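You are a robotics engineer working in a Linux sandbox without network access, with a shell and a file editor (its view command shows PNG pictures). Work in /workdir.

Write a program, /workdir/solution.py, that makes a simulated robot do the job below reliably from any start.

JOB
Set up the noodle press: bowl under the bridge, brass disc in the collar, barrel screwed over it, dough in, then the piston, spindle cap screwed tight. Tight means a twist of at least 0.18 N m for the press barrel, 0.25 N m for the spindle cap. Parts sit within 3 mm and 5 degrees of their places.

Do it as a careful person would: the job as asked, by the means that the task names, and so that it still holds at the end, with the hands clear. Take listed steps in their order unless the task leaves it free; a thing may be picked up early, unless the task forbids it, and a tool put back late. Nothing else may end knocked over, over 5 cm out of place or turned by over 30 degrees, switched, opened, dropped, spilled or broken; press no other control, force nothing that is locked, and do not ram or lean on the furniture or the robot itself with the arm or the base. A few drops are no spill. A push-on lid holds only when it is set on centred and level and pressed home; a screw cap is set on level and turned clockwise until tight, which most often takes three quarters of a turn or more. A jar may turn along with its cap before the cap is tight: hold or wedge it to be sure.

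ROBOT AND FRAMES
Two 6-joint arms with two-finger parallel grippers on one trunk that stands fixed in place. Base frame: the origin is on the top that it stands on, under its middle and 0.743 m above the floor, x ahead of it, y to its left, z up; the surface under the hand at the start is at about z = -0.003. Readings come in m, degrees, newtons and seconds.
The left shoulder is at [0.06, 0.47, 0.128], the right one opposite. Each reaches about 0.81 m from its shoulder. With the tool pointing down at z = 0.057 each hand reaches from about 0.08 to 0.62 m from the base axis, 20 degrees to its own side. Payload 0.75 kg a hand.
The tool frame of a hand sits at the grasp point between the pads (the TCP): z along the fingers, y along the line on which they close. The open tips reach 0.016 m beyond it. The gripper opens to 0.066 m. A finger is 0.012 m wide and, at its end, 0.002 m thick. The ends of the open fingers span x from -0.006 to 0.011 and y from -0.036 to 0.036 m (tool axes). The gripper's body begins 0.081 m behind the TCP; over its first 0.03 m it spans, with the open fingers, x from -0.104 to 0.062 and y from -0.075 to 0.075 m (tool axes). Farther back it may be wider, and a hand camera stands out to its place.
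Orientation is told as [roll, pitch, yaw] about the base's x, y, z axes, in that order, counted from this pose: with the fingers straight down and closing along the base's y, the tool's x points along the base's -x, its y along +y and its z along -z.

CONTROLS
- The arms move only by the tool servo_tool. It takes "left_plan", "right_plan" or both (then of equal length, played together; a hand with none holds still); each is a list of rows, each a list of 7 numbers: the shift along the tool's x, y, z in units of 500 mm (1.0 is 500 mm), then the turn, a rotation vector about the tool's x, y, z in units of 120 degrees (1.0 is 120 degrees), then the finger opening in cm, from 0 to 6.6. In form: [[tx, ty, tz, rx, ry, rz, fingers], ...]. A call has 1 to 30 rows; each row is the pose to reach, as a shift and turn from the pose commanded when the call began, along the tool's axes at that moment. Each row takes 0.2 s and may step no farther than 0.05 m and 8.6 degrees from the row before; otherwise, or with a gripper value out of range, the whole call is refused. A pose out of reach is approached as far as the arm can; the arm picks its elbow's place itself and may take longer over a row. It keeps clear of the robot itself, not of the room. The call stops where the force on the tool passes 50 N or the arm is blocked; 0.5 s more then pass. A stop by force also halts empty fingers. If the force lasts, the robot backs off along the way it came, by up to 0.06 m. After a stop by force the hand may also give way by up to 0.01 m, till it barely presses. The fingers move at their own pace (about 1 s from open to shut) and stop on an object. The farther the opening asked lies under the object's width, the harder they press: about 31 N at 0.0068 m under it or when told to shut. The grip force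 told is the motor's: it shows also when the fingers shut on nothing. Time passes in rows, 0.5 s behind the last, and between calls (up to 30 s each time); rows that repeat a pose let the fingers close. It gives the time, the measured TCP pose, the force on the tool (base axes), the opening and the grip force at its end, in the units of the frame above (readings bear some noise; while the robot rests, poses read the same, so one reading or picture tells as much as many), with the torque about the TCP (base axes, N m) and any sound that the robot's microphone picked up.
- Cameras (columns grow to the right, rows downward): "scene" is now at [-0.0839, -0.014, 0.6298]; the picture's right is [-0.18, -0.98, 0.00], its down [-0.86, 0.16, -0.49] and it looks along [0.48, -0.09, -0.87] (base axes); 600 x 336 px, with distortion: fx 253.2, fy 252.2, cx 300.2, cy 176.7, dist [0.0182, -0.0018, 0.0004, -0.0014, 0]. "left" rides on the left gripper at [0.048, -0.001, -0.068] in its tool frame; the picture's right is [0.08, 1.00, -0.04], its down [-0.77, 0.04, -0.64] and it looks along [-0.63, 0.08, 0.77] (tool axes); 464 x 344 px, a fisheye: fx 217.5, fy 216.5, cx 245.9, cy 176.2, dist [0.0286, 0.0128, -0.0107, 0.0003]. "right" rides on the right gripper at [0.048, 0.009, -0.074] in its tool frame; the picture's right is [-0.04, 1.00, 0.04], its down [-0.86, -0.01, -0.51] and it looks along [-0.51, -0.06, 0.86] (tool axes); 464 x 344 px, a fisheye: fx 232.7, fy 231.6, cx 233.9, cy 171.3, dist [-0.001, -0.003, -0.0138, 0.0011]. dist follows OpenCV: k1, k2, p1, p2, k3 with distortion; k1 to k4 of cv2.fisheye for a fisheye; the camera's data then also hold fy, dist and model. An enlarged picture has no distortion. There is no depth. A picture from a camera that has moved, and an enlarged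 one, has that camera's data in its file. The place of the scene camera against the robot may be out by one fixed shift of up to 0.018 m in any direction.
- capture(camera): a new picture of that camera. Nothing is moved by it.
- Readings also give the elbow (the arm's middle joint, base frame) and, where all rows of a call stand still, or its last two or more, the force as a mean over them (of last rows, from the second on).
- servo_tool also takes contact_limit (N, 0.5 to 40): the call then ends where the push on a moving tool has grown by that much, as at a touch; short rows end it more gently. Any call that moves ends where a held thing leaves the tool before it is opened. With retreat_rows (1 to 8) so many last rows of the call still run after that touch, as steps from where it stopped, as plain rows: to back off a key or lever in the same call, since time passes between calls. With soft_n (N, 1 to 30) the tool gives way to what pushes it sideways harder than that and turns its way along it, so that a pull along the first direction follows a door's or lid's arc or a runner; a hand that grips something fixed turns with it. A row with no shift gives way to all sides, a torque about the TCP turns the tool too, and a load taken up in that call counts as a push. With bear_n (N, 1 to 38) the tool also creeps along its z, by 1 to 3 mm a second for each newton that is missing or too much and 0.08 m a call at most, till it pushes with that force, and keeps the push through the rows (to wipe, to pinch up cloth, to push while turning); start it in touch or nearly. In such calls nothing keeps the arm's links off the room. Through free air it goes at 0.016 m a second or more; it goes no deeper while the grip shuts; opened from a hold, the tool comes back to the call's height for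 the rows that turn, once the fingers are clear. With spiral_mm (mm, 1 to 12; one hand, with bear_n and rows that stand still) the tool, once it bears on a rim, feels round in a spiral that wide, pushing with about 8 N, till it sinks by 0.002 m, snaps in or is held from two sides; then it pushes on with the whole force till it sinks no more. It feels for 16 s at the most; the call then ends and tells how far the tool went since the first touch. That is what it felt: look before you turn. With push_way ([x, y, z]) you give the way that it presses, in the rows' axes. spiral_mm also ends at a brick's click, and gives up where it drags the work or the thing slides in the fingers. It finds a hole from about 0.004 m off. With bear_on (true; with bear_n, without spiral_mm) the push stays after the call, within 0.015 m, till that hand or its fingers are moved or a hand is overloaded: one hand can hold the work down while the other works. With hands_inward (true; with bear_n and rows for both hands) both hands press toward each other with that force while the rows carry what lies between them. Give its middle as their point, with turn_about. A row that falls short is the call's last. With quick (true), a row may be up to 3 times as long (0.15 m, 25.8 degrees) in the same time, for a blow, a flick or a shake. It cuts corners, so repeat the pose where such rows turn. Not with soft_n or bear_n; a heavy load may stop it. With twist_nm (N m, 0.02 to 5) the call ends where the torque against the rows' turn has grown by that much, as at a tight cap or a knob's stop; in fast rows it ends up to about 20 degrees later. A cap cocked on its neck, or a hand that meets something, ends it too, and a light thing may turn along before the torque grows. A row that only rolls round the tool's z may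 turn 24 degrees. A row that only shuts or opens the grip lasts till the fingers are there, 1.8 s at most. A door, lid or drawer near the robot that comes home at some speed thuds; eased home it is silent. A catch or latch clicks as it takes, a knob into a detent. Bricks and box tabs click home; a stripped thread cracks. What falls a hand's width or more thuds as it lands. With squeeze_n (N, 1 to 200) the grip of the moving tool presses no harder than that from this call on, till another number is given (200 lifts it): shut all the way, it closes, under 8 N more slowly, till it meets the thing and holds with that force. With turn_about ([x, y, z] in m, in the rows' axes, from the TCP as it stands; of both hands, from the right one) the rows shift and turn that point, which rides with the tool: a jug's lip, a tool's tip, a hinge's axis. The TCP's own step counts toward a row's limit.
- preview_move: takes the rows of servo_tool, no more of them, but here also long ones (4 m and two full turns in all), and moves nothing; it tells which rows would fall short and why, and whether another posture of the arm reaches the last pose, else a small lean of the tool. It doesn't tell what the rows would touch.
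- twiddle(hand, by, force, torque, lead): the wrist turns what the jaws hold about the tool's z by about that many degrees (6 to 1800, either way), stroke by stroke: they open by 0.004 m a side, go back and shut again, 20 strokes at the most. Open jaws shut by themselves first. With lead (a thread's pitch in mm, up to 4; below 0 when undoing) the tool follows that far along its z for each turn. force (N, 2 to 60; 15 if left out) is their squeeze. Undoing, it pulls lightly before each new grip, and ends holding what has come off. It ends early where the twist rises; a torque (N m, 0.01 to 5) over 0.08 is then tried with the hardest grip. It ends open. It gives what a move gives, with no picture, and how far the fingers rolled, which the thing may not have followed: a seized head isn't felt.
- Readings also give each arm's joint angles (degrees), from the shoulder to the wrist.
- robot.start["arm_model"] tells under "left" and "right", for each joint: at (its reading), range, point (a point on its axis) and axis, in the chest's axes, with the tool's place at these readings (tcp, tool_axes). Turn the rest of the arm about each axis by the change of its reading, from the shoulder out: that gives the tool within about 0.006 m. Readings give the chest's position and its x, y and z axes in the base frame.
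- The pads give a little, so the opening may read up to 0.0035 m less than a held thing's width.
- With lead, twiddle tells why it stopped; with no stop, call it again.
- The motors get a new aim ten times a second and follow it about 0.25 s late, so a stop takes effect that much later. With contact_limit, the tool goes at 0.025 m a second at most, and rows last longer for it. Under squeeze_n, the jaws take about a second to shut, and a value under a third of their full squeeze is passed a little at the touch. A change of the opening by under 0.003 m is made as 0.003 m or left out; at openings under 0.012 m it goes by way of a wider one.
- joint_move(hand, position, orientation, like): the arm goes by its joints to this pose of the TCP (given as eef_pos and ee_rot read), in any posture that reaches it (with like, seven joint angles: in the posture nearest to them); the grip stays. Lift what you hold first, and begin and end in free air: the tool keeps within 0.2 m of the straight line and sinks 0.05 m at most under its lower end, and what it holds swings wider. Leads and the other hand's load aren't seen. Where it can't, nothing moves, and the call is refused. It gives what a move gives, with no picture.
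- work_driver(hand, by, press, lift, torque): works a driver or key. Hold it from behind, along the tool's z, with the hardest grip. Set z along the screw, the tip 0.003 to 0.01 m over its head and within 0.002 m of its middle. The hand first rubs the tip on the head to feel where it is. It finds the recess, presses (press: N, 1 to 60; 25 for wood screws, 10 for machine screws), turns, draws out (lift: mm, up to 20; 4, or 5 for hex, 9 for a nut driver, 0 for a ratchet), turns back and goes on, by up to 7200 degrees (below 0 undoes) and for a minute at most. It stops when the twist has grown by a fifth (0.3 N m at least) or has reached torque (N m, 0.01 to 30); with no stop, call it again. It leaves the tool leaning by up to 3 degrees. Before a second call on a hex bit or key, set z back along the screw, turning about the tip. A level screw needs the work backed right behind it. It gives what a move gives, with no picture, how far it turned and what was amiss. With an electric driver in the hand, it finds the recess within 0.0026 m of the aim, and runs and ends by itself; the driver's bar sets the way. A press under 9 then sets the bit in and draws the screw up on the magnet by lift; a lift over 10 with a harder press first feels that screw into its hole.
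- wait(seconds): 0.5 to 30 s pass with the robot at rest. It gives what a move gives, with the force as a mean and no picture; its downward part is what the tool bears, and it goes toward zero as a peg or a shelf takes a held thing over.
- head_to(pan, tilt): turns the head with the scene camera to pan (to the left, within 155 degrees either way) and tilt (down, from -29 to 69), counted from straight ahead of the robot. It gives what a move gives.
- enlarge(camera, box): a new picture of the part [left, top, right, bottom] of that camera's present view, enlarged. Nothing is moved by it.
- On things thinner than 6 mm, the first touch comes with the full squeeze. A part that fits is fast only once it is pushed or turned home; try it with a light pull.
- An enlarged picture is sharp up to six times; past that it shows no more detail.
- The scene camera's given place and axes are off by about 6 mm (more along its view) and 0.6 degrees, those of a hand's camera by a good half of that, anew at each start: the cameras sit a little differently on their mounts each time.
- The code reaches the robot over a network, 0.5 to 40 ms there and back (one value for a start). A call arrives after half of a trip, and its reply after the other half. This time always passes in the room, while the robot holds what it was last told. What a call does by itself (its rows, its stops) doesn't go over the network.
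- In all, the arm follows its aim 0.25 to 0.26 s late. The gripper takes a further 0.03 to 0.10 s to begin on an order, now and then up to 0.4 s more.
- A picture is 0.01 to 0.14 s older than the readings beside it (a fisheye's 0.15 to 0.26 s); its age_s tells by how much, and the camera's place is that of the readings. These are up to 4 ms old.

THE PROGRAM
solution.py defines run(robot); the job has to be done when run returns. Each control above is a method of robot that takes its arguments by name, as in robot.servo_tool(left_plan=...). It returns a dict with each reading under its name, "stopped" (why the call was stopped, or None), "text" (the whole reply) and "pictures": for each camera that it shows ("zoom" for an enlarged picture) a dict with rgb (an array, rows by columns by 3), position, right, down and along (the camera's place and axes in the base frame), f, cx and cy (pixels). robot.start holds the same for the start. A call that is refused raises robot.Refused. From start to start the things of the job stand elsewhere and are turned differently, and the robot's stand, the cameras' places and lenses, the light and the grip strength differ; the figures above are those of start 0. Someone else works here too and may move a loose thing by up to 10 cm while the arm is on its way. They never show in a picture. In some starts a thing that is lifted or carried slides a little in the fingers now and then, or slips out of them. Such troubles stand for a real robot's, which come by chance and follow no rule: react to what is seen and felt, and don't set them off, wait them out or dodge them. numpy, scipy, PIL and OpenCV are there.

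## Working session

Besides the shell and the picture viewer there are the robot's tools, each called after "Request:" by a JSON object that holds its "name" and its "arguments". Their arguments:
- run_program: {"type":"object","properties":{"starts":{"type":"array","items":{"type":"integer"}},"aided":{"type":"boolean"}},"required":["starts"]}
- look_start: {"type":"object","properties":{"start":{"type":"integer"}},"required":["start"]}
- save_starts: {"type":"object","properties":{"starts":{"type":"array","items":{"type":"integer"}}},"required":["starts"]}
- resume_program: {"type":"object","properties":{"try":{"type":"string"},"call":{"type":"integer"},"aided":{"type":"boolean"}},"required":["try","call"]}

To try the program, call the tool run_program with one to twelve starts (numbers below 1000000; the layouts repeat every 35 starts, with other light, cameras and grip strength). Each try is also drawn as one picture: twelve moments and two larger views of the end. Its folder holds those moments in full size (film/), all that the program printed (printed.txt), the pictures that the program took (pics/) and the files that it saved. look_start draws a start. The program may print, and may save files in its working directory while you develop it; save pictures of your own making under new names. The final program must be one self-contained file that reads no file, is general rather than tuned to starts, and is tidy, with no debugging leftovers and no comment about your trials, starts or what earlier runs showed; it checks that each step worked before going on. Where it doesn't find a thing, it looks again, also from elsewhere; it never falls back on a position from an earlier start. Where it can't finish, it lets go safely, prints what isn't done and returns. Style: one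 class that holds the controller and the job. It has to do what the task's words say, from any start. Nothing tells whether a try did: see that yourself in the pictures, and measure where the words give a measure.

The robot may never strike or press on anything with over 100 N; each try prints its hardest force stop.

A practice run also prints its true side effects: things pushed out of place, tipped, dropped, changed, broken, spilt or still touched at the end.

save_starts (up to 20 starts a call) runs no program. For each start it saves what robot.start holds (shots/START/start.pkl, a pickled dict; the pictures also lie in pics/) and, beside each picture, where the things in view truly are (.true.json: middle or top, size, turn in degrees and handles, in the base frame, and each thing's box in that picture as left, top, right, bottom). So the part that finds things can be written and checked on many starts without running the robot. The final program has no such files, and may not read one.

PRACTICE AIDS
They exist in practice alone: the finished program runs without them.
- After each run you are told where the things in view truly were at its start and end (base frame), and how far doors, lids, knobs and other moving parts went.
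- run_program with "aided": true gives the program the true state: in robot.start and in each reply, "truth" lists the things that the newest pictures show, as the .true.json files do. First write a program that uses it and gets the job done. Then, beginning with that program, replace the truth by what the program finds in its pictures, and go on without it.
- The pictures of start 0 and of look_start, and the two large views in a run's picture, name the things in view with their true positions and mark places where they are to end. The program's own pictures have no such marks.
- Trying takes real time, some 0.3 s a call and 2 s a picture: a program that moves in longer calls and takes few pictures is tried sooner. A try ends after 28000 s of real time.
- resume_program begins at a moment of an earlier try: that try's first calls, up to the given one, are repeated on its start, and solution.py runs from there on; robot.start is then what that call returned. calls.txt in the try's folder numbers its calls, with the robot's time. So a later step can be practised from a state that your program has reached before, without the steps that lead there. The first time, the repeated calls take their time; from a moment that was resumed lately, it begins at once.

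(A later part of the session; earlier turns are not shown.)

```bash
cd /workdir && cat src/g_look.py src/h_move.py
```

```text
    # ------------------------------------------------------------ looking

    def snap(self, camera, points):
        """An enlarged picture round the points; None if they are out of view."""
        lens = self.robot.start['pictures'][camera]
        points = apply(inverse(self.frame(camera + ' camera')), points)
        pixels = raw_pixels(lens, points)
        per_mm = lens['f'] / norm(points.mean(0))
        middle, half = (pixels.max(0) + pixels.min(0)) / 2, np.ptp(pixels, axis=0) / 2 + 8 * per_mm
        half = np.maximum(half, max(50 * per_mm, 30))
        low, high = (np.clip(middle + k * half, 0, lens['rgb'].shape[1::-1]).astype(int) for k in (-1, 1))
        if (high - low).min() < 20:
            return None
        try:
            data = self.robot.enlarge(camera=camera, box=np.r_[low, high].tolist())['pictures']['zoom']
        except self.robot.Refused:
            return None
        return picture(data['rgb'], data['f'], (data['cx'], data['cy']))

    def cover(self, eye, name, postures=None):
        """A function that tells which points the arms and the other parts hide from the eye."""
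        postures = {hand: self.joints(hand) for hand in SIDES} | (postures or {})
        balls = np.vstack([arm_balls(arm.side, postures[hand], arm.width) for hand, arm in self.arms.items()])
        others = [(other, inverse(self.frame(other)) / self.size()) for other in self.parts(but=[name])]

        def covered(points):
            result = behind_balls(balls, points, eye, 2)
            for other, inward in others:
                ends, start = apply(inward, points), apply(inward, eye)
                near = ~result & passes_near(PARTS[other].skin, ends, start)
                if near.any():
                    result[near] = hidden(self.shape(other), ends[near], start)
            return result
        return covered

    def sighting(self, camera, name):
        """The pose in a camera's frame at which a part of nominal size would look like the real one."""
        return scaled(self.frame(name, camera + ' camera'), 1 / self.size())

    def measure(self, camera, view, name):
        """Fits a part to a picture near where it is believed to be, and takes that in if it matches."""
        eye, size = self.frame(camera + ' camera'), self.size()
        covered = self.cover(eye[:3, 3], name)
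        view.covered = lambda points: covered(apply(eye, points * size))
        slopes = self.slopes(lambda: self.sighting(camera, name))
        fit = locate(view, self.shape(name), self.sighting(camera, name), slopes @ self.covariance @ slopes.T, self.random)
        moved = fit.oddness > 25
        fit.good = fit.score >= MATCH + 0.08 * moved
        if fit.good:
            if moved:
                self.loosen(name, norm(fit.surprise[:3]), norm(fit.surprise[3:]))
            self.fuse(slopes, fit.surprise, fit.information)
        return fit

    def look(self, camera, *names, margin=0):
        """Measures parts in one picture; tells whether it showed them all."""
        points = np.vstack([self.points(name)[::7] for name in names])
        view = self.snap(camera, points + margin * unit(points - points.mean(0)))
        return bool(view) and all([self.measure(camera, view, name).good for name in names])

    def vantages(self, hand, centre):
        """Postures in which a hand's camera has a point in view, ahead of the fingertips."""
        found = []
        for bearing, dip, roll, distance in grid(range(0, 360, 20), (25, 45, 70), (0, 90, 180, 270), (110, 180, 280)):
            tool = shift(centre) @ spin(bearing * Z) @ spin((90 + dip) * Y) @ spin(roll * Z) @ shift(-25, 0, -distance)
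            joints = solve(SIDES[hand], tool)
            if leeway(joints) > 8:
                found.append(Record(joints=joints, dip=dip, distance=distance, eye=apply(tool, (50, 0, -72))))
        return found

    def calibrate(self, hand):
        """Looks at the stand from postures that differ widely, which shows how arm and camera are off."""
        room, taken, seen = self.room(hand), [], 0
        choices = [choice.joints for choice in self.vantages(hand, self.points('stand').mean(0))
                   if choice.dip > 30 and self.clearance(hand, room, choice.joints) > 40]
        while seen < 3:
            self.expect(choices and len(taken) < seen + 3, 'the stand is not seen')
            here = self.joints(hand)
            taken.append(max(choices, key=lambda joints: -0.4 * np.abs(joints - here).max() + min(
                [np.abs(joints - other).clip(max=80).sum() for other in taken], default=0)))
            self.travel(hand, taken[-1])
            seen += self.look(hand, 'stand', margin=15 if seen else 45)
        self.arms[hand].calibrated = True

    def watch(self, hand, centre, *names, dip=25):
        """Takes a free hand to where its camera shows the parts well, looking down by about dip, and measures them."""
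        def effort(choice):
            return choice.distance / 200 + abs(choice.dip - dip) / 60 + np.abs(choice.joints - here).max() / 150
        room, here, choices = self.room(hand), self.joints(hand), []
        for choice in sorted(self.vantages(hand, centre), key=effort):
            if len(choices) < 24 and self.clearance(hand, room, choice.joints) > 35:
                choice.blocked = sum(self.cover(choice.eye, name, {hand: choice.joints})(self.points(name)[::11]).mean()
                                     for name in names)
                choices.append(choice)
        choices.sort(key=lambda choice: effort(choice) + 3 * choice.blocked)
        for _ in range(3):
            if choices:
                self.travel(hand, choices[0].joints)
                if self.look(hand, *names, margin=5):
                    return True
                choices = [choice for choice in choices if angle(choice.eye - centre, choices[0].eye - centre) > 20]
        return False

    # ------------------------------------------------------------ finding

    def plan_view(self, camera):
        """The work top as seen straight down from a camera's place, at a pixel to the millimetre."""
        eye, top, (far, left) = self.frame(camera + ' camera'), self.board.top, WORKTOP
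        rgb = np.zeros((far, 2 * left, 3), np.uint8)
        flat = inverse(eye)[:3] @ [[0, -1, far], [-1, 0, left], [0, 0, top], [0, 0, 1]]
        for x, y in grid((0, far / 2), (-left, -left / 3, left / 3)):
            tile = self.snap(camera, grid((x, x + far / 2), (y, y + left * 2 / 3), [top]))
            if tile:
                warp = np.vstack([tile.focal * flat[:2] + np.outer(tile.centre, flat[2]), flat[2]])
                cv2.warpPerspective(tile.rgb, warp, rgb.shape[1::-1], rgb, cv2.INTER_LINEAR | cv2.WARP_INVERSE_MAP,
                                    cv2.BORDER_TRANSPARENT)
        view = picture(rgb, eye[2, 3] - top, (left - eye[1, 3], far - eye[0, 3]))
        view.frame = pose(-np.c_[Y, X, Z], eye[:3, 3])
        return view

    def find_board(self, view):
        """Notes in which directions the scene camera sees the corners of the blue board."""
        _, labels, stats, _ = cv2.connectedComponentsWithStats(
            cv2.morphologyEx(np.uint8(tinted(view, BLUE)), cv2.MORPH_OPEN, np.ones((9, 9))))
        pixels = np.argwhere((stats[:, cv2.CC_STAT_AREA] > 20000)[labels] & (labels > 0))
        self.expect(len(pixels), 'the board is not seen')
        corners = cv2.boxPoints(cv2.minAreaRect(np.float32(pixels[:, ::-1]))) - view.centre
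        self.board.rays = apply(inverse(self.frame('scene camera')) @ view.frame, np.c_[corners, [view.focal] * 4])

    def level_board(self):
        """Puts the board at the height that the stand's feet show."""
        eye = self.frame('scene camera')
        rays, points = self.board.rays @ eye[:3, :3].T, self.points('stand')
        for _ in range(2):
            self.board.sides = ConvexHull(eye[:2, 3] + rays[:, :2] / rays[:, 2:] * (self.board.top - eye[2, 3])).equations
            self.board.top += (points[:, 2] - self.floor(points)).min()

    def seek(self, camera, names):
        """Searches all of the work top that a camera sees for the parts, the large ones first."""
        view = self.plan_view(camera)
        if self.board.rays is None:
            self.find_board(view)
        for name in sorted(names, key=lambda name: -len(PARTS[name].skin)):
            free = np.ones(view.rgb.shape[:2], bool)
            for other in self.parts():
                free &= ~(blot(view, apply(inverse(view.frame), self.points(other))) & tinted(view, PARTS[other].tint))
            places = [view.frame @ scaled(place, self.size()) for place in search(view, PARTS[name], free, self.random)]
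            for place in [place for place in places if cdist([place[:3, 3]], TRUNK[:, :3]).min() > 90][:2]:
                self.add(name, [15, 15, 15, 6, 6, 6], place)
                self.nodes[name].known = self.look(camera, name, margin=10)
                if self.nodes[name].known:
                    break

    def survey(self):
        """Makes sure of the loose parts. What is not where it was is sought, if need be with the hands' cameras too."""
        def missing():
            return [name for name in PARTS if name not in self.parts()]
        for name in self.parts():
            if not self.nodes[name].parent:
                self.loosen(name, 0.5, 0.5)
                self.nodes[name].known = self.look('scene', name, margin=10)
        if missing():
            self.seek('scene', [name for name in missing() if self.missed.count(name) % 3 < 2])
        for waist, hand in itertools.product((55, 25), SIDES):
            if {'stand', self.todo[0]} & set(missing()):
                self.travel(hand, LOOKOUT + [waist, 0, 0, 0, 0, 0])
                self.seek(hand, missing())
                self.park(hand)
        for name in ('stand', self.todo[0]):
            self.expect(name not in missing(), f'the {name} is not found')
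        self.level_board()

    # ------------------------------------------------------------ moving

    def room(self, hand, but=(), partner=True):
        """What a hand has to keep clear of."""
        other = self.arms[OTHER[hand]]
        posture = self.joints(OTHER[hand]) if partner else PARKED
        names = self.parts(but=[*but, self.arms[hand].load])
        return Record(tree=cKDTree(np.vstack([self.points(name) for name in names] + [TRUNK[:1, :3]])),
                      robot=np.vstack([TRUNK, arm_balls(other.side, posture, other.width)]))

    def clearance(self, hand, room, joints, opening=66, load=None):
        """The least gap round an arm in a posture; load are the points of what it holds, in the tool's frame."""
        balls = arm_balls(SIDES[hand], joints, opening)
        if load is not None:
            balls = np.vstack([balls, np.c_[apply(chain(SIDES[hand], joints)[0], load), np.full(len(load), 3)]])
        centres = balls[:, :3]
        gaps = [room.tree.query(centres, distance_upper_bound=90)[0], centres[:, 2] - self.floor(centres, 4),
                (cdist(centres, room.robot[:, :3]) - room.robot[:, 3]).min(1) - 15]
        return (np.min(gaps, 0) - balls[:, 3]).min()

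    def play(self, hand, path, touching=False, **options):
        """Runs an arm through true postures, each joint led by its friction; returns why it was stopped."""
        arm = self.arms[hand]
        path = np.array(path) - self.joints(hand) + arm.reading
        for piece in np.array_split(path, 1 + (len(path) - 1) // 29):
            origin, before, run, rows = inverse(chain(arm.side, arm.command)[0]), arm.reading, np.zeros(6), []
            for joints in piece:
                step = np.where(np.abs(joints - before) > 0.06, joints - before, 0)
                run, before = np.where(run * step < 0, step, run + step), before + step
                arm.command = np.where(step != 0, joints + FRICTION * np.sign(step), arm.command)
                row = origin @ chain(arm.side, arm.command)[0]
                rows.append(np.r_[row[:3, 3] / 500, turn_vector(row) / 120, arm.opening / 10].tolist())
            reply = self.robot.servo_tool(**{hand + '_plan': rows + rows[-1:]}, **options)
            self.read(reply)
            if reply['stopped']:
                arm.command = arm.reading
                return reply['stopped']
            if not touching:
                lead = np.clip(arm.command - arm.reading, -FRICTION, FRICTION)
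                arm.command = arm.reading + np.where(np.abs(run) > 0.4, FRICTION * np.sign(run), lead)
        return None

    def move(self, hand, path, touching=False):
        stopped = self.play(hand, path, touching)
        self.expect(not stopped, stopped)
        self.expect(not self.arms[hand].load or self.holding(hand), f'the {self.arms[hand].load} has slipped out')

    def steps(self, hand, postures):
        """Postures close enough together to be rows, along straight lines between the given ones."""
        path = []
        for a, b in zip(postures, postures[1:]):
            tools = [chain(SIDES[hand], joints)[0] for joints in np.linspace(a, b, 7)]
            moves = np.array([offset(*pair) for pair in zip(tools, tools[1:])]).reshape(-1, 2, 3)
            path += list(np.linspace(a, b, 2 + int(6 * (norm(moves, axis=2) / [30, 6]).max()))[1:])
        return path

    def travel(self, hand, goal):
        """Moves an arm to a posture through free air."""
        arm, start, room = self.arms[hand], self.joints(hand), self.room(hand)
        if np.abs(goal - start).max() < 0.5:
            return
        load = self.points(arm.load, hand)[::9] if arm.load else None

        def gap(joints):
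            return self.clearance(hand, room, joints, max(arm.width, arm.opening), load)
        ends = [(start, gap(start) - 2), (goal, gap(goal) - 2)]
        routes = [[start, goal]]
        for _ in range(150):
            bulge = self.random.uniform([-30, -50, -40, 0, -20, 0], [30, 0, 40, 0, 20, 0]) * self.random.uniform(0.2, 1)
            shares = np.sort(self.random.uniform(-0.2, 1.2, self.random.integers(1, 3)).clip(0, 1))
            routes.append([start, *((start + s * (goal - start) + bulge).clip(LOWEST, HIGHEST) for s in shares), goal])
        routes.sort(key=lambda route: norm(np.diff(route, axis=0), axis=1).sum())
        for margin, route in itertools.product((35, 15), routes):
            path = self.steps(hand, route)
            if all(gap(joints) > min(margin, *(least + 0.7 * np.abs(joints - end)[:3].max() for end, least in ends))
                   for joints in self.random.permutation(path)):
                return self.move(hand, path)
        raise RuntimeError('there is no free way')

    def reach(self, hand, tool, stride=20, touching=False):
        """Moves the tool straight to a pose."""
        start = self.frame(hand)
        move = offset(tool, start)
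        count = 1 + int(max(norm(move[:3]) / stride, norm(move[3:]) / 5))
        path = [solve(SIDES[hand], nudged(start, move * (i + 1) / count)) for i in range(count)]
        self.expect(min(map(leeway, path)) > -6, 'a pose is out of reach')
        self.move(hand, path, touching)

    def settle(self, hand, tool, spot, onward):
        """Brings a spot of the tool exactly to where it is in a pose, from which the tool will go onward.

        The joints stick and jump, so only those are moved that promise a gain, and each takes a run-up.
        """
        side, weights = SIDES[hand], np.array([1, 1, 1, 0.7, 0.7, 0.7])

        def miss(joints):
            error = offset(tool @ shift(spot), chain(side, joints)[0] @ shift(spot))
            return weights * (error - np.r_[0.75 * onward * (error[:3] @ onward), 0, 0, 0])
        run_up = RUN_UP * np.where(solve(side, shift(5 * onward) @ tool) > solve(side, tool), 1, -1)
        for _ in range(7):
            here = self.joints(hand)
            slopes = np.array([miss(here) - miss(here + step) for step in np.eye(6)]).T
            choices = []
            for used in grid(*[(0, 1)] * 6):
                change = used * np.linalg.lstsq(slopes * used, miss(here), rcond=None)[0]
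                left = np.square(miss(here + change)).sum() + np.square(slopes * used * SCATTER).sum()
                choices.append((left, used, change))
            _, used, change = min(choices, key=lambda choice: choice[0])
            if not used.any() or norm(miss(here)) < 0.6:
                return
            self.move(hand, self.steps(hand, [here, here + change - used * run_up, here + change]))

    def grip(self, hand, opening, **options):
        self.arms[hand].opening = float(np.clip(opening, 0, 66))
        rows = [[0, 0, 0, 0, 0, 0, self.arms[hand].opening / 10]] * 3
        self.read(self.robot.servo_tool(**{hand + '_plan': rows}, **options))

    def park(self, hand):
        self.arms[hand].opening = 66
        if np.abs(self.joints(hand) - PARKED).max() > 5:
            self.travel(hand, PARKED)
```

```bash
cd /workdir && cat src/i_job.py src/j_screw.py
```

```text
    # ------------------------------------------------------------ planning grips

    def seat(self, name, above=0):
        return self.frame(PARTS[name].base) @ shift(0, 0, (PARTS[name].seat + above) * self.size())

    def seated(self, name, above, aside, tilt=4):
        """Whether a part is believed to be no farther than that from its seat."""
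        place = inverse(self.seat(name)) @ self.frame(name)
        return -4 < place[2, 3] < above and norm(place[:2, 3]) < aside and angle(place[:3, 2], Z) < tilt

    def span(self, name, spare):
        """The opening that leaves this much to spare on either side of a part."""
        return min(66, PARTS[name].width * self.size() + 2 * spare)

    def strain(self, hand, room, tool, opening, rise):
        """How awkward it is to work at a tool pose, to rise from it and to back off; infinite if that can't be done."""
        postures = [solve(SIDES[hand], tool)]
        if leeway(postures[0]) < 0:
            return np.inf
        postures += [solve(SIDES[hand], tool @ shift(0, 0, -back)) for back in (15, APPROACH)]
        postures.append(solve(SIDES[hand], shift(0, 0, rise) @ tool))
        free = min(map(leeway, postures))
        if free < 0 or np.ptp(postures, axis=0).max() > 45:
            return np.inf
        gap = min(self.clearance(hand, room, joints, opening) for joints in postures[:3])
        if gap < -1:
            return np.inf
        return 3 * np.exp(-gap / 2) + np.exp(-free / 8) + np.square(postures[0][[3, 5]] / 180).sum()

    def holds(self, name, place, rise=40, present=False):
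        """For each hand and lean, the easiest way to hold a part at a place."""
        best, size = {}, self.size()
        for hand in SIDES:
            room = self.room(hand, but=[] if present else [name], partner=False)
            for (lean, grip), symmetry in itertools.product(PARTS[name].grips.items(), PARTS[name].symmetries):
                grip = scaled(symmetry @ grip, size)
                cost = self.strain(hand, room, place @ grip, self.span(name, 7 if present else 4), rise)
                if cost < best.get((hand, lean), Record(cost=np.inf)).cost:
                    best[hand, lean] = Record(hand=hand, grip=grip, symmetry=symmetry, cost=cost)
        return best

    @staticmethod
    def leg(takes, puts):
        """The cheapest hold that serves at both ends of a carry, with its cost."""
        return min(((take.cost + puts[key].cost + (key[1] / 40) ** 2, take) for key, take in takes.items() if key in puts),
                   key=lambda item: item[0], default=(np.inf, None))

    def free_spots(self, name):
        """A few places well apart on the board where a part can stand clear of the others, the roomiest first."""
        radius = norm(PARTS[name].skin[:, :2], axis=1).max() * self.size()
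        spots = grid(range(160, 480, 15), range(-300, 301, 15), [self.board.top])
        spots = spots[self.floor(spots, -min(radius, 40) - 10) == self.board.top]
        gaps = self.room('left', but=[name]).tree.query(spots + 20 * Z)[0] - radius
        order, chosen = np.argsort(np.abs(spots[:, 1]) / 10 - gaps.clip(max=70)), []
        for spot in spots[order[gaps[order] > 12]]:
            if len(chosen) < 7 and all(norm(spot - other) > 70 for other in chosen):
                chosen.append(spot)
        return [shift(spot) for spot in chosen]

    def route(self, name):
        """How to take up a part, and where to stand it for a new grip if it can't go straight to its seat."""
        facts = PARTS[name]
        takes = self.holds(name, self.frame(name), present=True)
        puts = self.holds(name, self.seat(name, facts.drop), facts.entry - facts.drop + 30)
        routes = [(*self.leg(takes, puts), None)]
        if takes and routes[0][0] > 7:
            for spot in self.free_spots(name):
                stops = self.holds(name, spot)
                cost, hold = self.leg(takes, stops)
                routes.append((cost + self.leg(stops, puts)[0] + 2, hold, spot))
        return min(routes, key=lambda route: route[0])

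    # ------------------------------------------------------------ handling

    def holding(self, hand):
        arm = self.arms[hand]
        return 0.45 * self.span(arm.load, 0) < arm.width < self.span(arm.load, 2)

    def sight(self, hand, name, margin):
        """Makes sure with a hand's camera that a part is still where the hand is going."""
        self.loosen(name, 0.7, 1)
        if not self.look(hand, name, margin=margin):
            self.attach(name, None)
            self.nodes[name].known = False
            self.missed.append(name)
            raise RuntimeError(f'the {name} is not where it was')

    def pick(self, name, hold):
        hand, arm = hold.hand, self.arms[hold.hand]
        self.travel(hand, solve(arm.side, self.frame(name) @ hold.grip @ shift(0, 0, -APPROACH)))
        self.sight(hand, name, 20)
        for other in self.parts(but=[name]):
            if cdist(self.points(other)[::9], self.points(name)[::9]).min() < 45:
                self.look(hand, other, margin=10)
        arm.opening = self.span(name, 7)
        self.expect(self.clearance(hand, self.room(hand), solve(arm.side, self.frame(name) @ hold.grip), arm.opening) > -2,
                    f'there is no room to take the {name} this way')
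        self.reach(hand, self.frame(name) @ hold.grip @ shift(0, 0, -32))
        self.sight(hand, name, 5)
        tool = self.frame(name) @ hold.grip
        self.settle(hand, tool @ shift(0, 0, -28), 10 * Z, tool[:3, 2])
        self.reach(hand, tool, stride=7)
        self.grip(hand, 0, squeeze_n=PARTS[name].squeeze)
        self.attach(name, hand, hold.symmetry)
        self.loosen(name, 1.5, 4)
        arm.load = name
        self.expect(self.holding(hand), f'the {name} is not in the hand')
        self.reach(hand, shift(0, 0, 40) @ self.frame(hand), stride=10)
        self.look(hand, name, margin=10)

    def carry(self, hand, place, rise):
        """Brings the held part to rise above a place, turned as suits the arm."""
        name, room, here = self.arms[hand].load, self.room(hand, partner=False), self.joints(hand)
        rated = []
        for symmetry in PARTS[name].symmetries:
            tool = place @ inverse(self.frame(name, hand) @ scaled(symmetry, self.size()))
            joints = solve(SIDES[hand], shift(rise * place[:3, 2]) @ tool)
            rated.append((self.strain(hand, room, shift(0, 0, 4) @ tool, self.span(name, 4), rise - 4)
                          + np.abs(joints - here).max() / 200, symmetry, joints))
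        cost, symmetry, joints = min(rated, key=lambda item: item[0])
        self.expect(cost < np.inf, f'the {name} is held awkwardly')
        self.attach(name, hand, symmetry)
        self.travel(hand, joints)
        self.loosen(name, [1, 0.3, 1], [1, 3, 1])

    def lower(self, hand, place, clear):
        """Lines the held part up at clear above a place, and sets it down there."""
        name = self.arms[hand].load
        tool, up = place @ self.frame(hand, name), place[:3, 2]
        self.settle(hand, shift(clear * up) @ tool, self.frame(name, hand)[:3, 3], -up)
        self.reach(hand, shift(-2 * up) @ tool, stride=4, touching=True)

    def release(self, hand):
        arm = self.arms[hand]
        name, arm.load = arm.load, None
        self.attach(name, None)
        self.grip(hand, max(self.span(name, 4), arm.width + 6), squeeze_n=200)
        self.loosen(name, 1.5, 2)
        self.reach(hand, self.frame(hand) @ shift(0, 0, -APPROACH + 10), stride=10)

    def set_down(self, hand, spot):
        self.carry(hand, spot, 35)
        self.look(hand, self.arms[hand].load, margin=10)
        self.lower(hand, spot, 12)
        self.release(hand)

    def insert(self, hand):
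        """Puts the held part in its seat, while the other hand's camera watches from the side."""
        name, other = self.arms[hand].load, OTHER[hand]
        facts = PARTS[name]
        self.carry(hand, self.seat(name, facts.drop), facts.entry - facts.drop + 30)
        self.look(hand, name, margin=10)
        self.expect(self.watch(other, self.seat(name, facts.entry)[:3, 3], facts.base, name),
                    f'the {name} is not seen over the press')
        for _ in range(4):
            self.reach(hand, self.seat(name, facts.entry + 10) @ self.frame(hand, name), stride=8)
            self.loosen(name, 0.3, 0.5)
            for camera in (hand, other):
                self.look(camera, facts.base, name)
            self.lower(hand, self.seat(name, facts.drop), facts.entry - facts.drop + 5)
            self.jostle(name)
            if self.look(other, facts.base, name) and self.seated(name, facts.drop + 2.5, facts.play, 6):
                break
            self.reach(hand, shift(0, 0, 5) @ self.frame(hand), stride=3)
            self.jostle(name)
        else:
            raise RuntimeError(f'the {name} does not go in')
        self.release(hand)
        self.expect(self.confirm(name, other, hand), f'the {name} does not sit right')

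    def jostle(self, name):
        """Allows for the play that a touch takes up, in a part and in what is under it."""
        self.loosen(name, 0.4, 0.8)
        self.loosen('stand', [0.3, 0.3, 0.05], [0.1, 0.1, 0.3])
        if 'bridge' not in self.todo:
            self.loosen('bridge', [0.3, 0.3, 0.1], 0.4)

    def confirm(self, name, beside, above):
        """Checks with the cameras of two hands that a part that was let go sits in its seat."""
        facts = PARTS[name]
        self.jostle(name)
        self.look(beside, facts.base)
        seen = self.look(beside, name)
        if facts.drop > 10 and not (seen and not self.seated(name, 6, facts.play)):
            self.add(name, [1, 1, 1.5, 1.5, 1.5, 1], shift(0, 0, facts.seat * self.size()), facts.base)
            seen = self.watch(above, self.seat(name, facts.entry)[:3, 3], name, dip=90)
        else:
            seen = self.look(above, facts.base, name) or seen
        good = seen and self.seated(name, 2.5 + bool(facts.twist) * facts.drop, facts.play + 0.4)
        self.attach(name, facts.base if good else None)
        self.nodes[name].known = seen
        return good

    # ------------------------------------------------------------ screwing

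    def plan_stroke(self, name):
        """The hand and the grips, 6 degrees apart, of the best clockwise stroke on a part that stands on its thread.

        The barrel is pinched, so a leaning hand swings round it. The cap's bar is only driven by the fingers' edges,
        so a leaning hand just rolls.
        """
        place, rated = self.pivot(name), []
        for hand in SIDES:
            room = self.room(hand, but=[name], partner=False)
            x, y, _ = -apply(inverse(place), shoulder(SIDES[hand]))
            for lean in (0, 10, 20, 30):
                tilt, run, before = spin((180 - lean) * Y), [], None
                for step in range(0, 720, 6):
                    if name == 'cap':
                        grip = spin(np.degrees(np.arctan2(y, x)) * Z) @ tilt @ spin(step * Z)
                    else:
                        grip = spin(-step * Z) @ tilt
                    joints, back = (solve(SIDES[hand], place @ grip @ shift(0, 0, -d)) for d in (0, 32))
                    if min(leeway(joints), leeway(back)) < 0 or self.clearance(hand, room, joints) < 5:
                        run = []
                        continue
                    run = run + [grip] if run and np.abs(joints - before).max() < 20 else [grip]
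                    before = joints
                    rated.append((len(run) - lean / 2, hand, run))
        self.expect(rated, f'the {name} is out of reach')
        return max(rated, key=lambda item: item[0])[1:]

    def pivot(self, name):
        """The point at which a part is turned, with the axes of what it is screwed onto."""
        return pose(self.seat(name)[:3, :3], apply(self.frame(name), PARTS[name].turned_at * self.size() * Z))

    def stroke(self, hand, name, grips):
        """From above the first grip, turns a part through the grips; tells whether its twist stopped the hand."""
        arm, pivot, pinched = self.arms[hand], self.pivot(name), name == 'barrel'
        tool = pivot @ grips[0]
        self.settle(hand, tool @ shift(0, 0, -28), 10 * Z, tool[:3, 2])
        self.reach(hand, tool, stride=7)
        if pinched:
            self.grip(hand, 0, squeeze_n=200)
        path = np.array([solve(arm.side, pivot @ shift(0, 0, -pinched * (2 + i * PITCH / 60)) @ grip)
                         for i, grip in enumerate(grips)])
        stopped = self.play(hand, path, touching=True, twist_nm=PARTS[name].twist)
        turned = 6 * np.abs(path - self.joints(hand)).max(1).argmin() - (0 if pinched else 22)
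        self.grip(hand, 66 if pinched else 44)
        self.reach(hand, self.frame(hand) @ shift(0, 0, -32), stride=10)
        self.attach(name, PARTS[name].base, spin(-turned * Z) @ shift(0, 0, -turned * PITCH / 360))
        self.loosen(name, [0, 0, 1], [0, 0, 10])
        self.jostle(name)
        return 'torque' in (stopped or '')

    def screw(self, name):
        """Turns a part until it is seen to be down on its seat and the twist is felt."""
        facts = PARTS[name]
        hand, grips = self.plan_stroke(name)
        arm, other = self.arms[hand], OTHER[hand]
        for count in range(facts.strokes):
            first = 0
            if name == 'cap':
                bar = self.frame(name, facts.base)[:3, 0]
                first = np.argmin([abs(grip[:3, 1] @ bar) for grip in grips[:30]])
            arm.opening = 26 if name == 'cap' else 66
            self.travel(hand, solve(arm.side, self.pivot(name) @ grips[first] @ shift(0, 0, -32 if count else -45)))
            if not count:
                self.expect(self.watch(other, self.frame(name)[:3, 3], facts.base, name), f'the {name} is not seen')
            self.look(hand, name)
            tight = self.stroke(hand, name, grips[first:])
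            self.look(hand, name)
            if not self.look(other, facts.base, name):
                self.expect(self.watch(other, self.frame(name)[:3, 3], facts.base, name), f'the {name} is not seen')
            if tight and self.seated(name, 1.5, 2.5):
                return
        self.attach(name, None)
        raise RuntimeError(f'the {name} does not get tight')

    # ------------------------------------------------------------ the job

    def advance(self):
        """Takes the next step: gets to know an arm, hands a part on, puts it in or screws it tight."""
        self.survey()
        for hand, arm in self.arms.items():
            if not arm.calibrated:
                return self.calibrate(hand)
        name = self.todo[0]
        if self.nodes[name].parent == PARTS[name].base:
            self.screw(name)
        else:
            cost, hold, spot = self.route(name)
            self.expect(cost < np.inf, f'there is no way to take the {name}')
            self.pick(name, hold)
            if spot is not None:
                return self.set_down(hold.hand, spot)
            self.insert(hold.hand)
            if PARTS[name].twist:
                return None
        return self.todo.remove(name)

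    def unload(self, hand):
        """Stands what a hand still holds on a free spot; what it has lost is let be, to be sought."""
        arm = self.arms[hand]
        self.grip(hand, 0)
        if not self.holding(hand):
            return self.release(hand)
        self.reach(hand, shift(0, 0, 30) @ self.frame(hand), stride=10)
        self.park(OTHER[hand])
        for spot in self.free_spots(arm.load):
            with contextlib.suppress(RuntimeError):
                if arm.load and self.holding(hand):
                    self.set_down(hand, spot)
        return self.expect(not arm.load, f'there is nowhere to put the {arm.load}')

    def make_room(self):
        """Empties the hands and takes them out of the way."""
        for hand, arm in self.arms.items():
            if arm.load:
                self.unload(hand)
        for hand, arm in self.arms.items():
            if self.clearance(hand, self.room(hand, partner=False), self.joints(hand), arm.width) < 8:
                self.grip(hand, arm.width + 10, squeeze_n=200)
                self.reach(hand, self.frame(hand) @ shift(0, 0, -30), stride=10)
        for hand in sorted(SIDES, key=lambda hand: -self.clearance(hand, self.room(hand, partner=False), self.joints(hand))):
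            self.park(hand)

    def run(self):
        setbacks = 0
        while setbacks < SETBACKS + 3:
            try:
                self.make_room()
                if not self.todo or setbacks >= SETBACKS:
                    break
                self.advance()
            except (RuntimeError, self.robot.Refused) as trouble:
                print('Setback:', trouble)
                setbacks += 1
        print('Not done: ' + ', '.join(self.todo) if self.todo else 'The noodle press is set up.')


def run(robot):
    NoodlePress(robot).run()
```

```bash
cd /workdir && cat dev/tail.py dev/mk.py dev/full.py dev/lg.sh dev/ov.py; ls runs | tail -8
```

```text
import pickle,time,traceback,os
np.set_printoptions(suppress=True,precision=2,linewidth=200)
TRUE={'noodle press stand':'stand','blue-rimmed bowl':'bowl','press bridge':'bridge','brass noodle disc':'disc','rice dough roll':'dough','green piston':'piston','press barrel':'barrel','spindle cap':'cap','slotted steel disc':'steel disc'}
def tpose(t):
    c=np.array(t['centre'])*1000; R=turn(t['yaw']*Z)
    if t['tilt']>45: R=R@turn(t['tilt']*X)
    return pose(R,c-R[:,2]*t['size'][2]*500)
class Spy:
    def __init__(s,r): s._r=r; s.start=r.start; s.Refused=r.Refused; s.n=0; s.z=-1; s.truth={}; s.last=r.start; s.t=0; s.take(r.start)
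    def take(s,r):
        s.fresh=set()
        for t in r.get('truth') or []: s.truth[TRUE.get(t['name'],t['name'])]=t; s.fresh.add(TRUE.get(t['name']))
        if 'left_width' in r: s.last=r; s.t=r['time']
    def __getattr__(s,k):
        def f(**kw):
            s.n+=1
            try: r=getattr(s._r,k)(**kw)
            except s.Refused as e: LOG('REFUSED',s.n,k,e); raise
            s.z+=k=='enlarge'; s.take(r)
            if k=='servo_tool':
                x=[l for l in r['text'].split('\n') if l and not l.startswith(('time','left_','right_','chest','head','left joints','right joints'))]
                if x: LOG('TEXT',s.n,x)
            return r
        return f
LOGF=[]
def LOG(*a):
    if not LOGF: LOGF.append(open('log.txt','w'))
    import re; print(re.sub(' +',' ',' '.join(map(str,a))).replace('[ ','[').replace(' ]',']'),file=LOGF[0],flush=True)
class Dev(NoodlePress):
    def __init__(s,robot):
        s.fits=[]; s.moves=[]; s.t0=time.time(); super().__init__(Spy(robot))
    def err(s,name):
        t=s.robot.truth.get(name)
        if not t or name not in s.robot.fresh: return ''
        T=s.frame(name); c=apply(T,[0,0,PARTS[name].skin[:,2].max()/2*s.size()])
        return f"err {(c-np.array(t['centre'])*1000).round(1)} tilt {angle(T[:3,2],Z):.1f}/{t['tilt']}"
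    def measure(s,camera,view,name,*a,**k):
        g=s.sighting(camera,name); shape=s.shape(name)
        sl=s.slopes(lambda:s.sighting(camera,name)); sp=sl@s.covariance@sl.T
        snap=pickle.dumps({k:getattr(s,k) for k in('state','nodes','arms','board')})
        f=super().measure(camera,view,name,*a,**k)
        LOG(f'  {s.robot.n} look {camera} {name} {"sc" if f.good else "BAD"} {f.score:.2f} sh {f.share:.2f} odd {f.oddness:.0f}',f.surprise.round(1),s.err(name))
        s.fits.append(dict(n=s.robot.n,z=s.robot.z,camera=camera,name=name,guess=g,spread=sp,fit=vars(f),focal=view.focal,centre=view.centre,snap=snap,parent=s.nodes[name].parent,truth=s.robot.truth.get(name) if name in s.robot.fresh else None,px=trace(view,shape,f.place).pixels.astype(np.float32)))
        return f
    def play(s,hand,path,touching=False,**k):
        a=s.arms[hand]; q0=a.reading; want=path[-1]-s.joints(hand)+a.reading; c0=a.command
        r=super().play(hand,path,touching,**k)
        e=offset(chain(a.side,a.reading)[0],chain(a.side,want)[0]); m=offset(chain(a.side,want)[0],chain(a.side,q0)[0])
        LOG(f'  {s.robot.n} move {hand} n{len(path)} t{s.robot.t}',m[:3].round(),'miss',e.round(1),'F',np.round(s.robot.last[hand+'_contact_force']),'Mz',s.robot.last[hand+'_ft_torque'][2],'w',round(a.width,1),k or '')
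        s.moves.append(dict(h=hand,q0=q0,want=want,q=a.reading,c0=c0,c=a.command,n=len(path),touching=touching,load=a.load,F=s.robot.last[hand+'_contact_force'],M=s.robot.last[hand+'_ft_torque'],call=s.robot.n))
        return r
    def settle(s,hand,tool,spot,onward,*a,**k):
        n=s.robot.n; r=super().settle(hand,tool,spot,onward,*a,**k); LOG(f'  {s.robot.n} settled in {s.robot.n-n}',offset(s.frame(hand)@shift(spot),tool@shift(spot)).round(1)); return r
    def grip(s,hand,opening,**k):
        r=super().grip(hand,opening,**k); LOG(f'  {s.robot.n} grip {hand} {opening:.1f} -> {s.arms[hand].width:.1f}',s.robot.last[hand+'_grip_force']); return r
    def seated(s,name,*a,**k):
        r=super().seated(name,*a,**k); p=inverse(s.seat(name))@s.frame(name); LOG(f'= {s.robot.n} seated {name} {r}',p[:3,3].round(1),round(angle(p[:3,2],Z),1)); return r
    def route(s,name,*a,**k):
        r=super().route(name,*a,**k); LOG(f'= route {name} cost {r[0]:.1f}',r[1] and (r[1].hand,round(180-angle(r[1].grip[:3,2],Z))),None if r[2] is None else r[2][:3,3]); return r
    def seek(s,camera,names):
        super().seek(camera,names); LOG(f'= {s.robot.n} seek {camera}',[(n,s.frame(n)[:3,3].round().tolist(),round(angle(s.frame(n)[:3,2],Z))) if n in s.parts() else (n,None) for n in names])
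    def guarded(s,f):
        try: return f()
        except RuntimeError as e: LOG(f'== {s.robot.n} t{s.robot.t} SETBACK',e,[x.name for x in traceback.extract_tb(e.__traceback__)][2:]); raise
    def make_room(s): return s.guarded(super().make_room)
    def advance(s):
        s.checkpoint(s.todo[0]); return s.guarded(super().advance)
    def note(s,*a): LOG(f'== {s.robot.n} t{s.robot.t} real{time.time()-s.t0:.0f} cpu{time.process_time():.0f} top{s.board.top:.1f} size{s.size():.3f}',*a)
    def checkpoint(s,tag):
        s.note('checkpoint',tag); pickle.dump(({k:v for k,v in vars(s).items() if k not in('robot','fits','moves','t0')},{c:{k:(v if k!='rgb' else v.shape) for k,v in p.items()} for c,p in s.robot.start['pictures'].items()},s.robot.n),open(f'ck_{s.robot.n}_{tag}.pkl','wb'))
    def save(s): pickle.dump(s.fits,open('fits.pkl','wb')); pickle.dump(s.moves,open('moves.pkl','wb'))
def tr(s,*names):
    s.robot.capture(camera='scene'); LOG('   truth',[(n,(np.array(s.robot.truth[n]['centre'])*1000).round().tolist(),s.robot.truth[n]['yaw'],s.robot.truth[n]['tilt']) for n in names if n in s.robot.fresh])
def restore(robot):
    import base64,zlib
    d,p,n=pickle.loads(zlib.decompress(base64.b64decode(CK))); s=Dev.__new__(Dev); vars(s).update(d); s.fits=[]; s.moves=[]; s.t0=time.time()
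    for v in p.values(): v['rgb']=np.zeros(v['rgb'],np.uint8)
    s.robot=Spy(robot); s.robot.n=n; s.robot.start={**robot.start,'pictures':p}; return s
def main(s): s.run()
def run(robot):
    s=restore(robot) if 'CK' in globals() else Dev(robot)
    try: main(s)
    except Exception: LOG(traceback.format_exc()); print(traceback.format_exc()[-600:])
    s.note('end',s.todo); s.save()
# mk.py [exp.py [checkpoint.pkl]] : builds solution.py
import sys,glob,base64,zlib
s=''.join(open(f).read() for f in sorted(glob.glob('/workdir/src/*.py')))
if len(sys.argv)>1: s+=open('/workdir/dev/tail.py').read()+open(sys.argv[1]).read()
if len(sys.argv)>2: s+='\nCK=%r\n'%base64.b64encode(zlib.compress(open(sys.argv[2],'rb').read())).decode()
compile(s,'solution.py','exec'); open('/workdir/solution.py','w').write(s); print(s.count('\n'),'lines',len(s))

# lg.sh run first last [grep]
awk -v a=$2 -v b=$3 '{n=($1 ~ /^[0-9]+$/)?$1:$2; if(n+0>=a && n+0<=b) print}' /workdir/runs/$1/log.txt | grep -E "${4:-.}" | cut -c1-${5:-150}
# ov.py run first last [cols scale]: overlays of the fits
import sys,pickle,glob,cv2,numpy as np
sys.path.insert(0,'/workdir/dev'); from mont import mont
run=sorted(glob.glob('/workdir/runs/'+sys.argv[1]+'*'))[0]; F=pickle.load(open(run+'/fits.pkl','rb'))
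ns=sorted({f['n'] for f in F}); ns=[n for n in ns if int(sys.argv[2])<=n<=int(sys.argv[3])] if ',' not in sys.argv[2] else [int(x) for x in sys.argv[2].split(',') if x]
cols=int(sys.argv[4]) if len(sys.argv)>4 else 4; k=float(sys.argv[5]) if len(sys.argv)>5 else .85
ims=[];lab=[]; ZF=sorted(glob.glob(run+'/pics/*_zoom.png'),key=lambda f:int(f.split('/')[-1].split('_')[0]))
for n in ns:
    im=cv2.resize(cv2.imread(ZF[[f['z'] for f in F if f['n']==n][0]]),None,fx=k,fy=k,interpolation=cv2.INTER_AREA if k<1 else cv2.INTER_CUBIC); l=str(n)
    for f in F:
        if f['n']==n:
            for u in f['px']: cv2.circle(im,tuple((((u+.5)*k-.5)*16).astype(int)),10,(0,255,0) if f['fit'].get('good') else (255,0,255),-1,cv2.LINE_AA,4)
            l+=f" {f['name']} {f['fit']['score']:.2f}"; c=f['camera']
    ims.append(im); lab.append(l+' '+c)
mont(ims,'/workdir/view/a.png',cols,1,lab)
018_start31
018_start34
018_start39
018_start6
018_start9
019_start1
019_start35
019_start8
```

```bash
cd /workdir && grep -E "^=|TEXT|REFUSED" runs/019_start35/log.txt | cut -c1-200 | head -70; echo; cat runs/019_start35/printed.txt | head -30
```

```text
== 4 t7.8 real4 cpu0 top9.7 size1.000 checkpoint bowl
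= 19 seek scene [('stand', [184.0, -86.0, -15.0], 0), ('bowl', [148.0, -294.0, -10.0], 1), ('bridge', [389.0, -180.0, -14.0], 1), ('disc', [468.0, 87.0, -25.0], 1), ('barrel', [202.0, 133.0, 11.0], 93
== 26 t45.2 real51 cpu21 top-15.9 size1.000 checkpoint bowl
== 42 t66.1 real68 cpu25 top-6.7 size0.987 checkpoint bowl
= route bowl cost 0.3 ('right', 18) None
= 73 seated bowl True [-1.5 0.1 0.7] 0.4
= 78 seated bowl True [-0.1 -0.4 0.] 0.5
== 80 t112.0 real118 cpu33 top1.7 size0.979 checkpoint bridge
= route bridge cost 0.7 ('right', 0) None
TEXT 102 ['stopped in row 6 (right hand): the held thing left the tool; the commanded pose is now the measured one']
== 102 t132.5 SETBACK stopped in row 6 (right hand): the held thing left the tool; the commanded pose is now the measured one ['pick', 'reach', 'move', 'expect']
== 106 t140.7 real143 cpu36 top3.2 size0.979 checkpoint bridge
= route bridge cost 0.4 ('right', 0) None
= 139 seated bridge True [-1.5 0.6 0.2] 0.4
= 144 seated bridge True [-0.5 0.7 -0.6] 0.4
== 146 t187.8 real200 cpu43 top3.1 size0.977 checkpoint disc
= route disc cost inf None None
== 153 t187.8 SETBACK there is no way to take the disc ['expect']
== 153 t187.8 real207 cpu45 top3.0 size0.977 checkpoint disc
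= route disc cost inf None None
== 160 t187.8 SETBACK there is no way to take the disc ['expect']
== 160 t187.8 real214 cpu47 top2.9 size0.977 checkpoint disc
= route disc cost inf None None
== 167 t187.8 SETBACK there is no way to take the disc ['expect']
== 167 t187.8 real220 cpu49 top2.8 size0.977 checkpoint disc
= route disc cost inf None None
== 174 t187.8 SETBACK there is no way to take the disc ['expect']
== 174 t187.8 real226 cpu51 top2.8 size0.977 checkpoint disc
= route disc cost inf None None
== 181 t187.8 SETBACK there is no way to take the disc ['expect']
== 181 t187.8 real233 cpu53 top2.7 size0.977 checkpoint disc
= route disc cost inf None None
== 188 t187.8 SETBACK there is no way to take the disc ['expect']
== 188 t187.8 real239 cpu55 top2.7 size0.977 checkpoint disc
= route disc cost inf None None
== 195 t187.8 SETBACK there is no way to take the disc ['expect']
== 195 t187.8 real245 cpu57 top2.7 size0.977 checkpoint disc
= route disc cost inf None None
== 202 t187.8 SETBACK there is no way to take the disc ['expect']
== 202 t187.8 real251 cpu59 top2.6 size0.977 checkpoint disc
= route disc cost inf None None
== 209 t187.8 SETBACK there is no way to take the disc ['expect']
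== 209 t187.8 real257 cpu61 top2.5 size0.977 checkpoint disc
= route disc cost inf None None
== 216 t187.8 SETBACK there is no way to take the disc ['expect']
== 216 t187.8 real264 cpu63 top2.5 size0.977 checkpoint disc
= route disc cost inf None None
== 223 t187.8 SETBACK there is no way to take the disc ['expect']
== 223 t187.8 real270 cpu65 top2.4 size0.977 checkpoint disc
= route disc cost inf None None
== 230 t187.8 SETBACK there is no way to take the disc ['expect']
== 230 t187.8 real277 cpu67 top2.4 size0.977 checkpoint disc
= route disc cost inf None None
== 237 t187.8 SETBACK there is no way to take the disc ['expect']
== 237 t187.8 real284 cpu69 top2.5 size0.977 end ['disc', 'barrel', 'dough', 'piston', 'cap']

Setback: stopped in row 6 (right hand): the held thing left the tool; the commanded pose is now the measured one
Setback: there is no way to take the disc
Setback: there is no way to take the disc
Setback: there is no way to take the disc
Setback: there is no way to take the disc
Setback: there is no way to take the disc
Setback: there is no way to take the disc
Setback: there is no way to take the disc
Setback: there is no way to take the disc
Setback: there is no way to take the disc
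Setback: there is no way to take the disc
Setback: there is no way to take the disc
Setback: there is no way to take the disc
Setback: there is no way to take the disc
Not done: disc, barrel, dough, piston, cap
```

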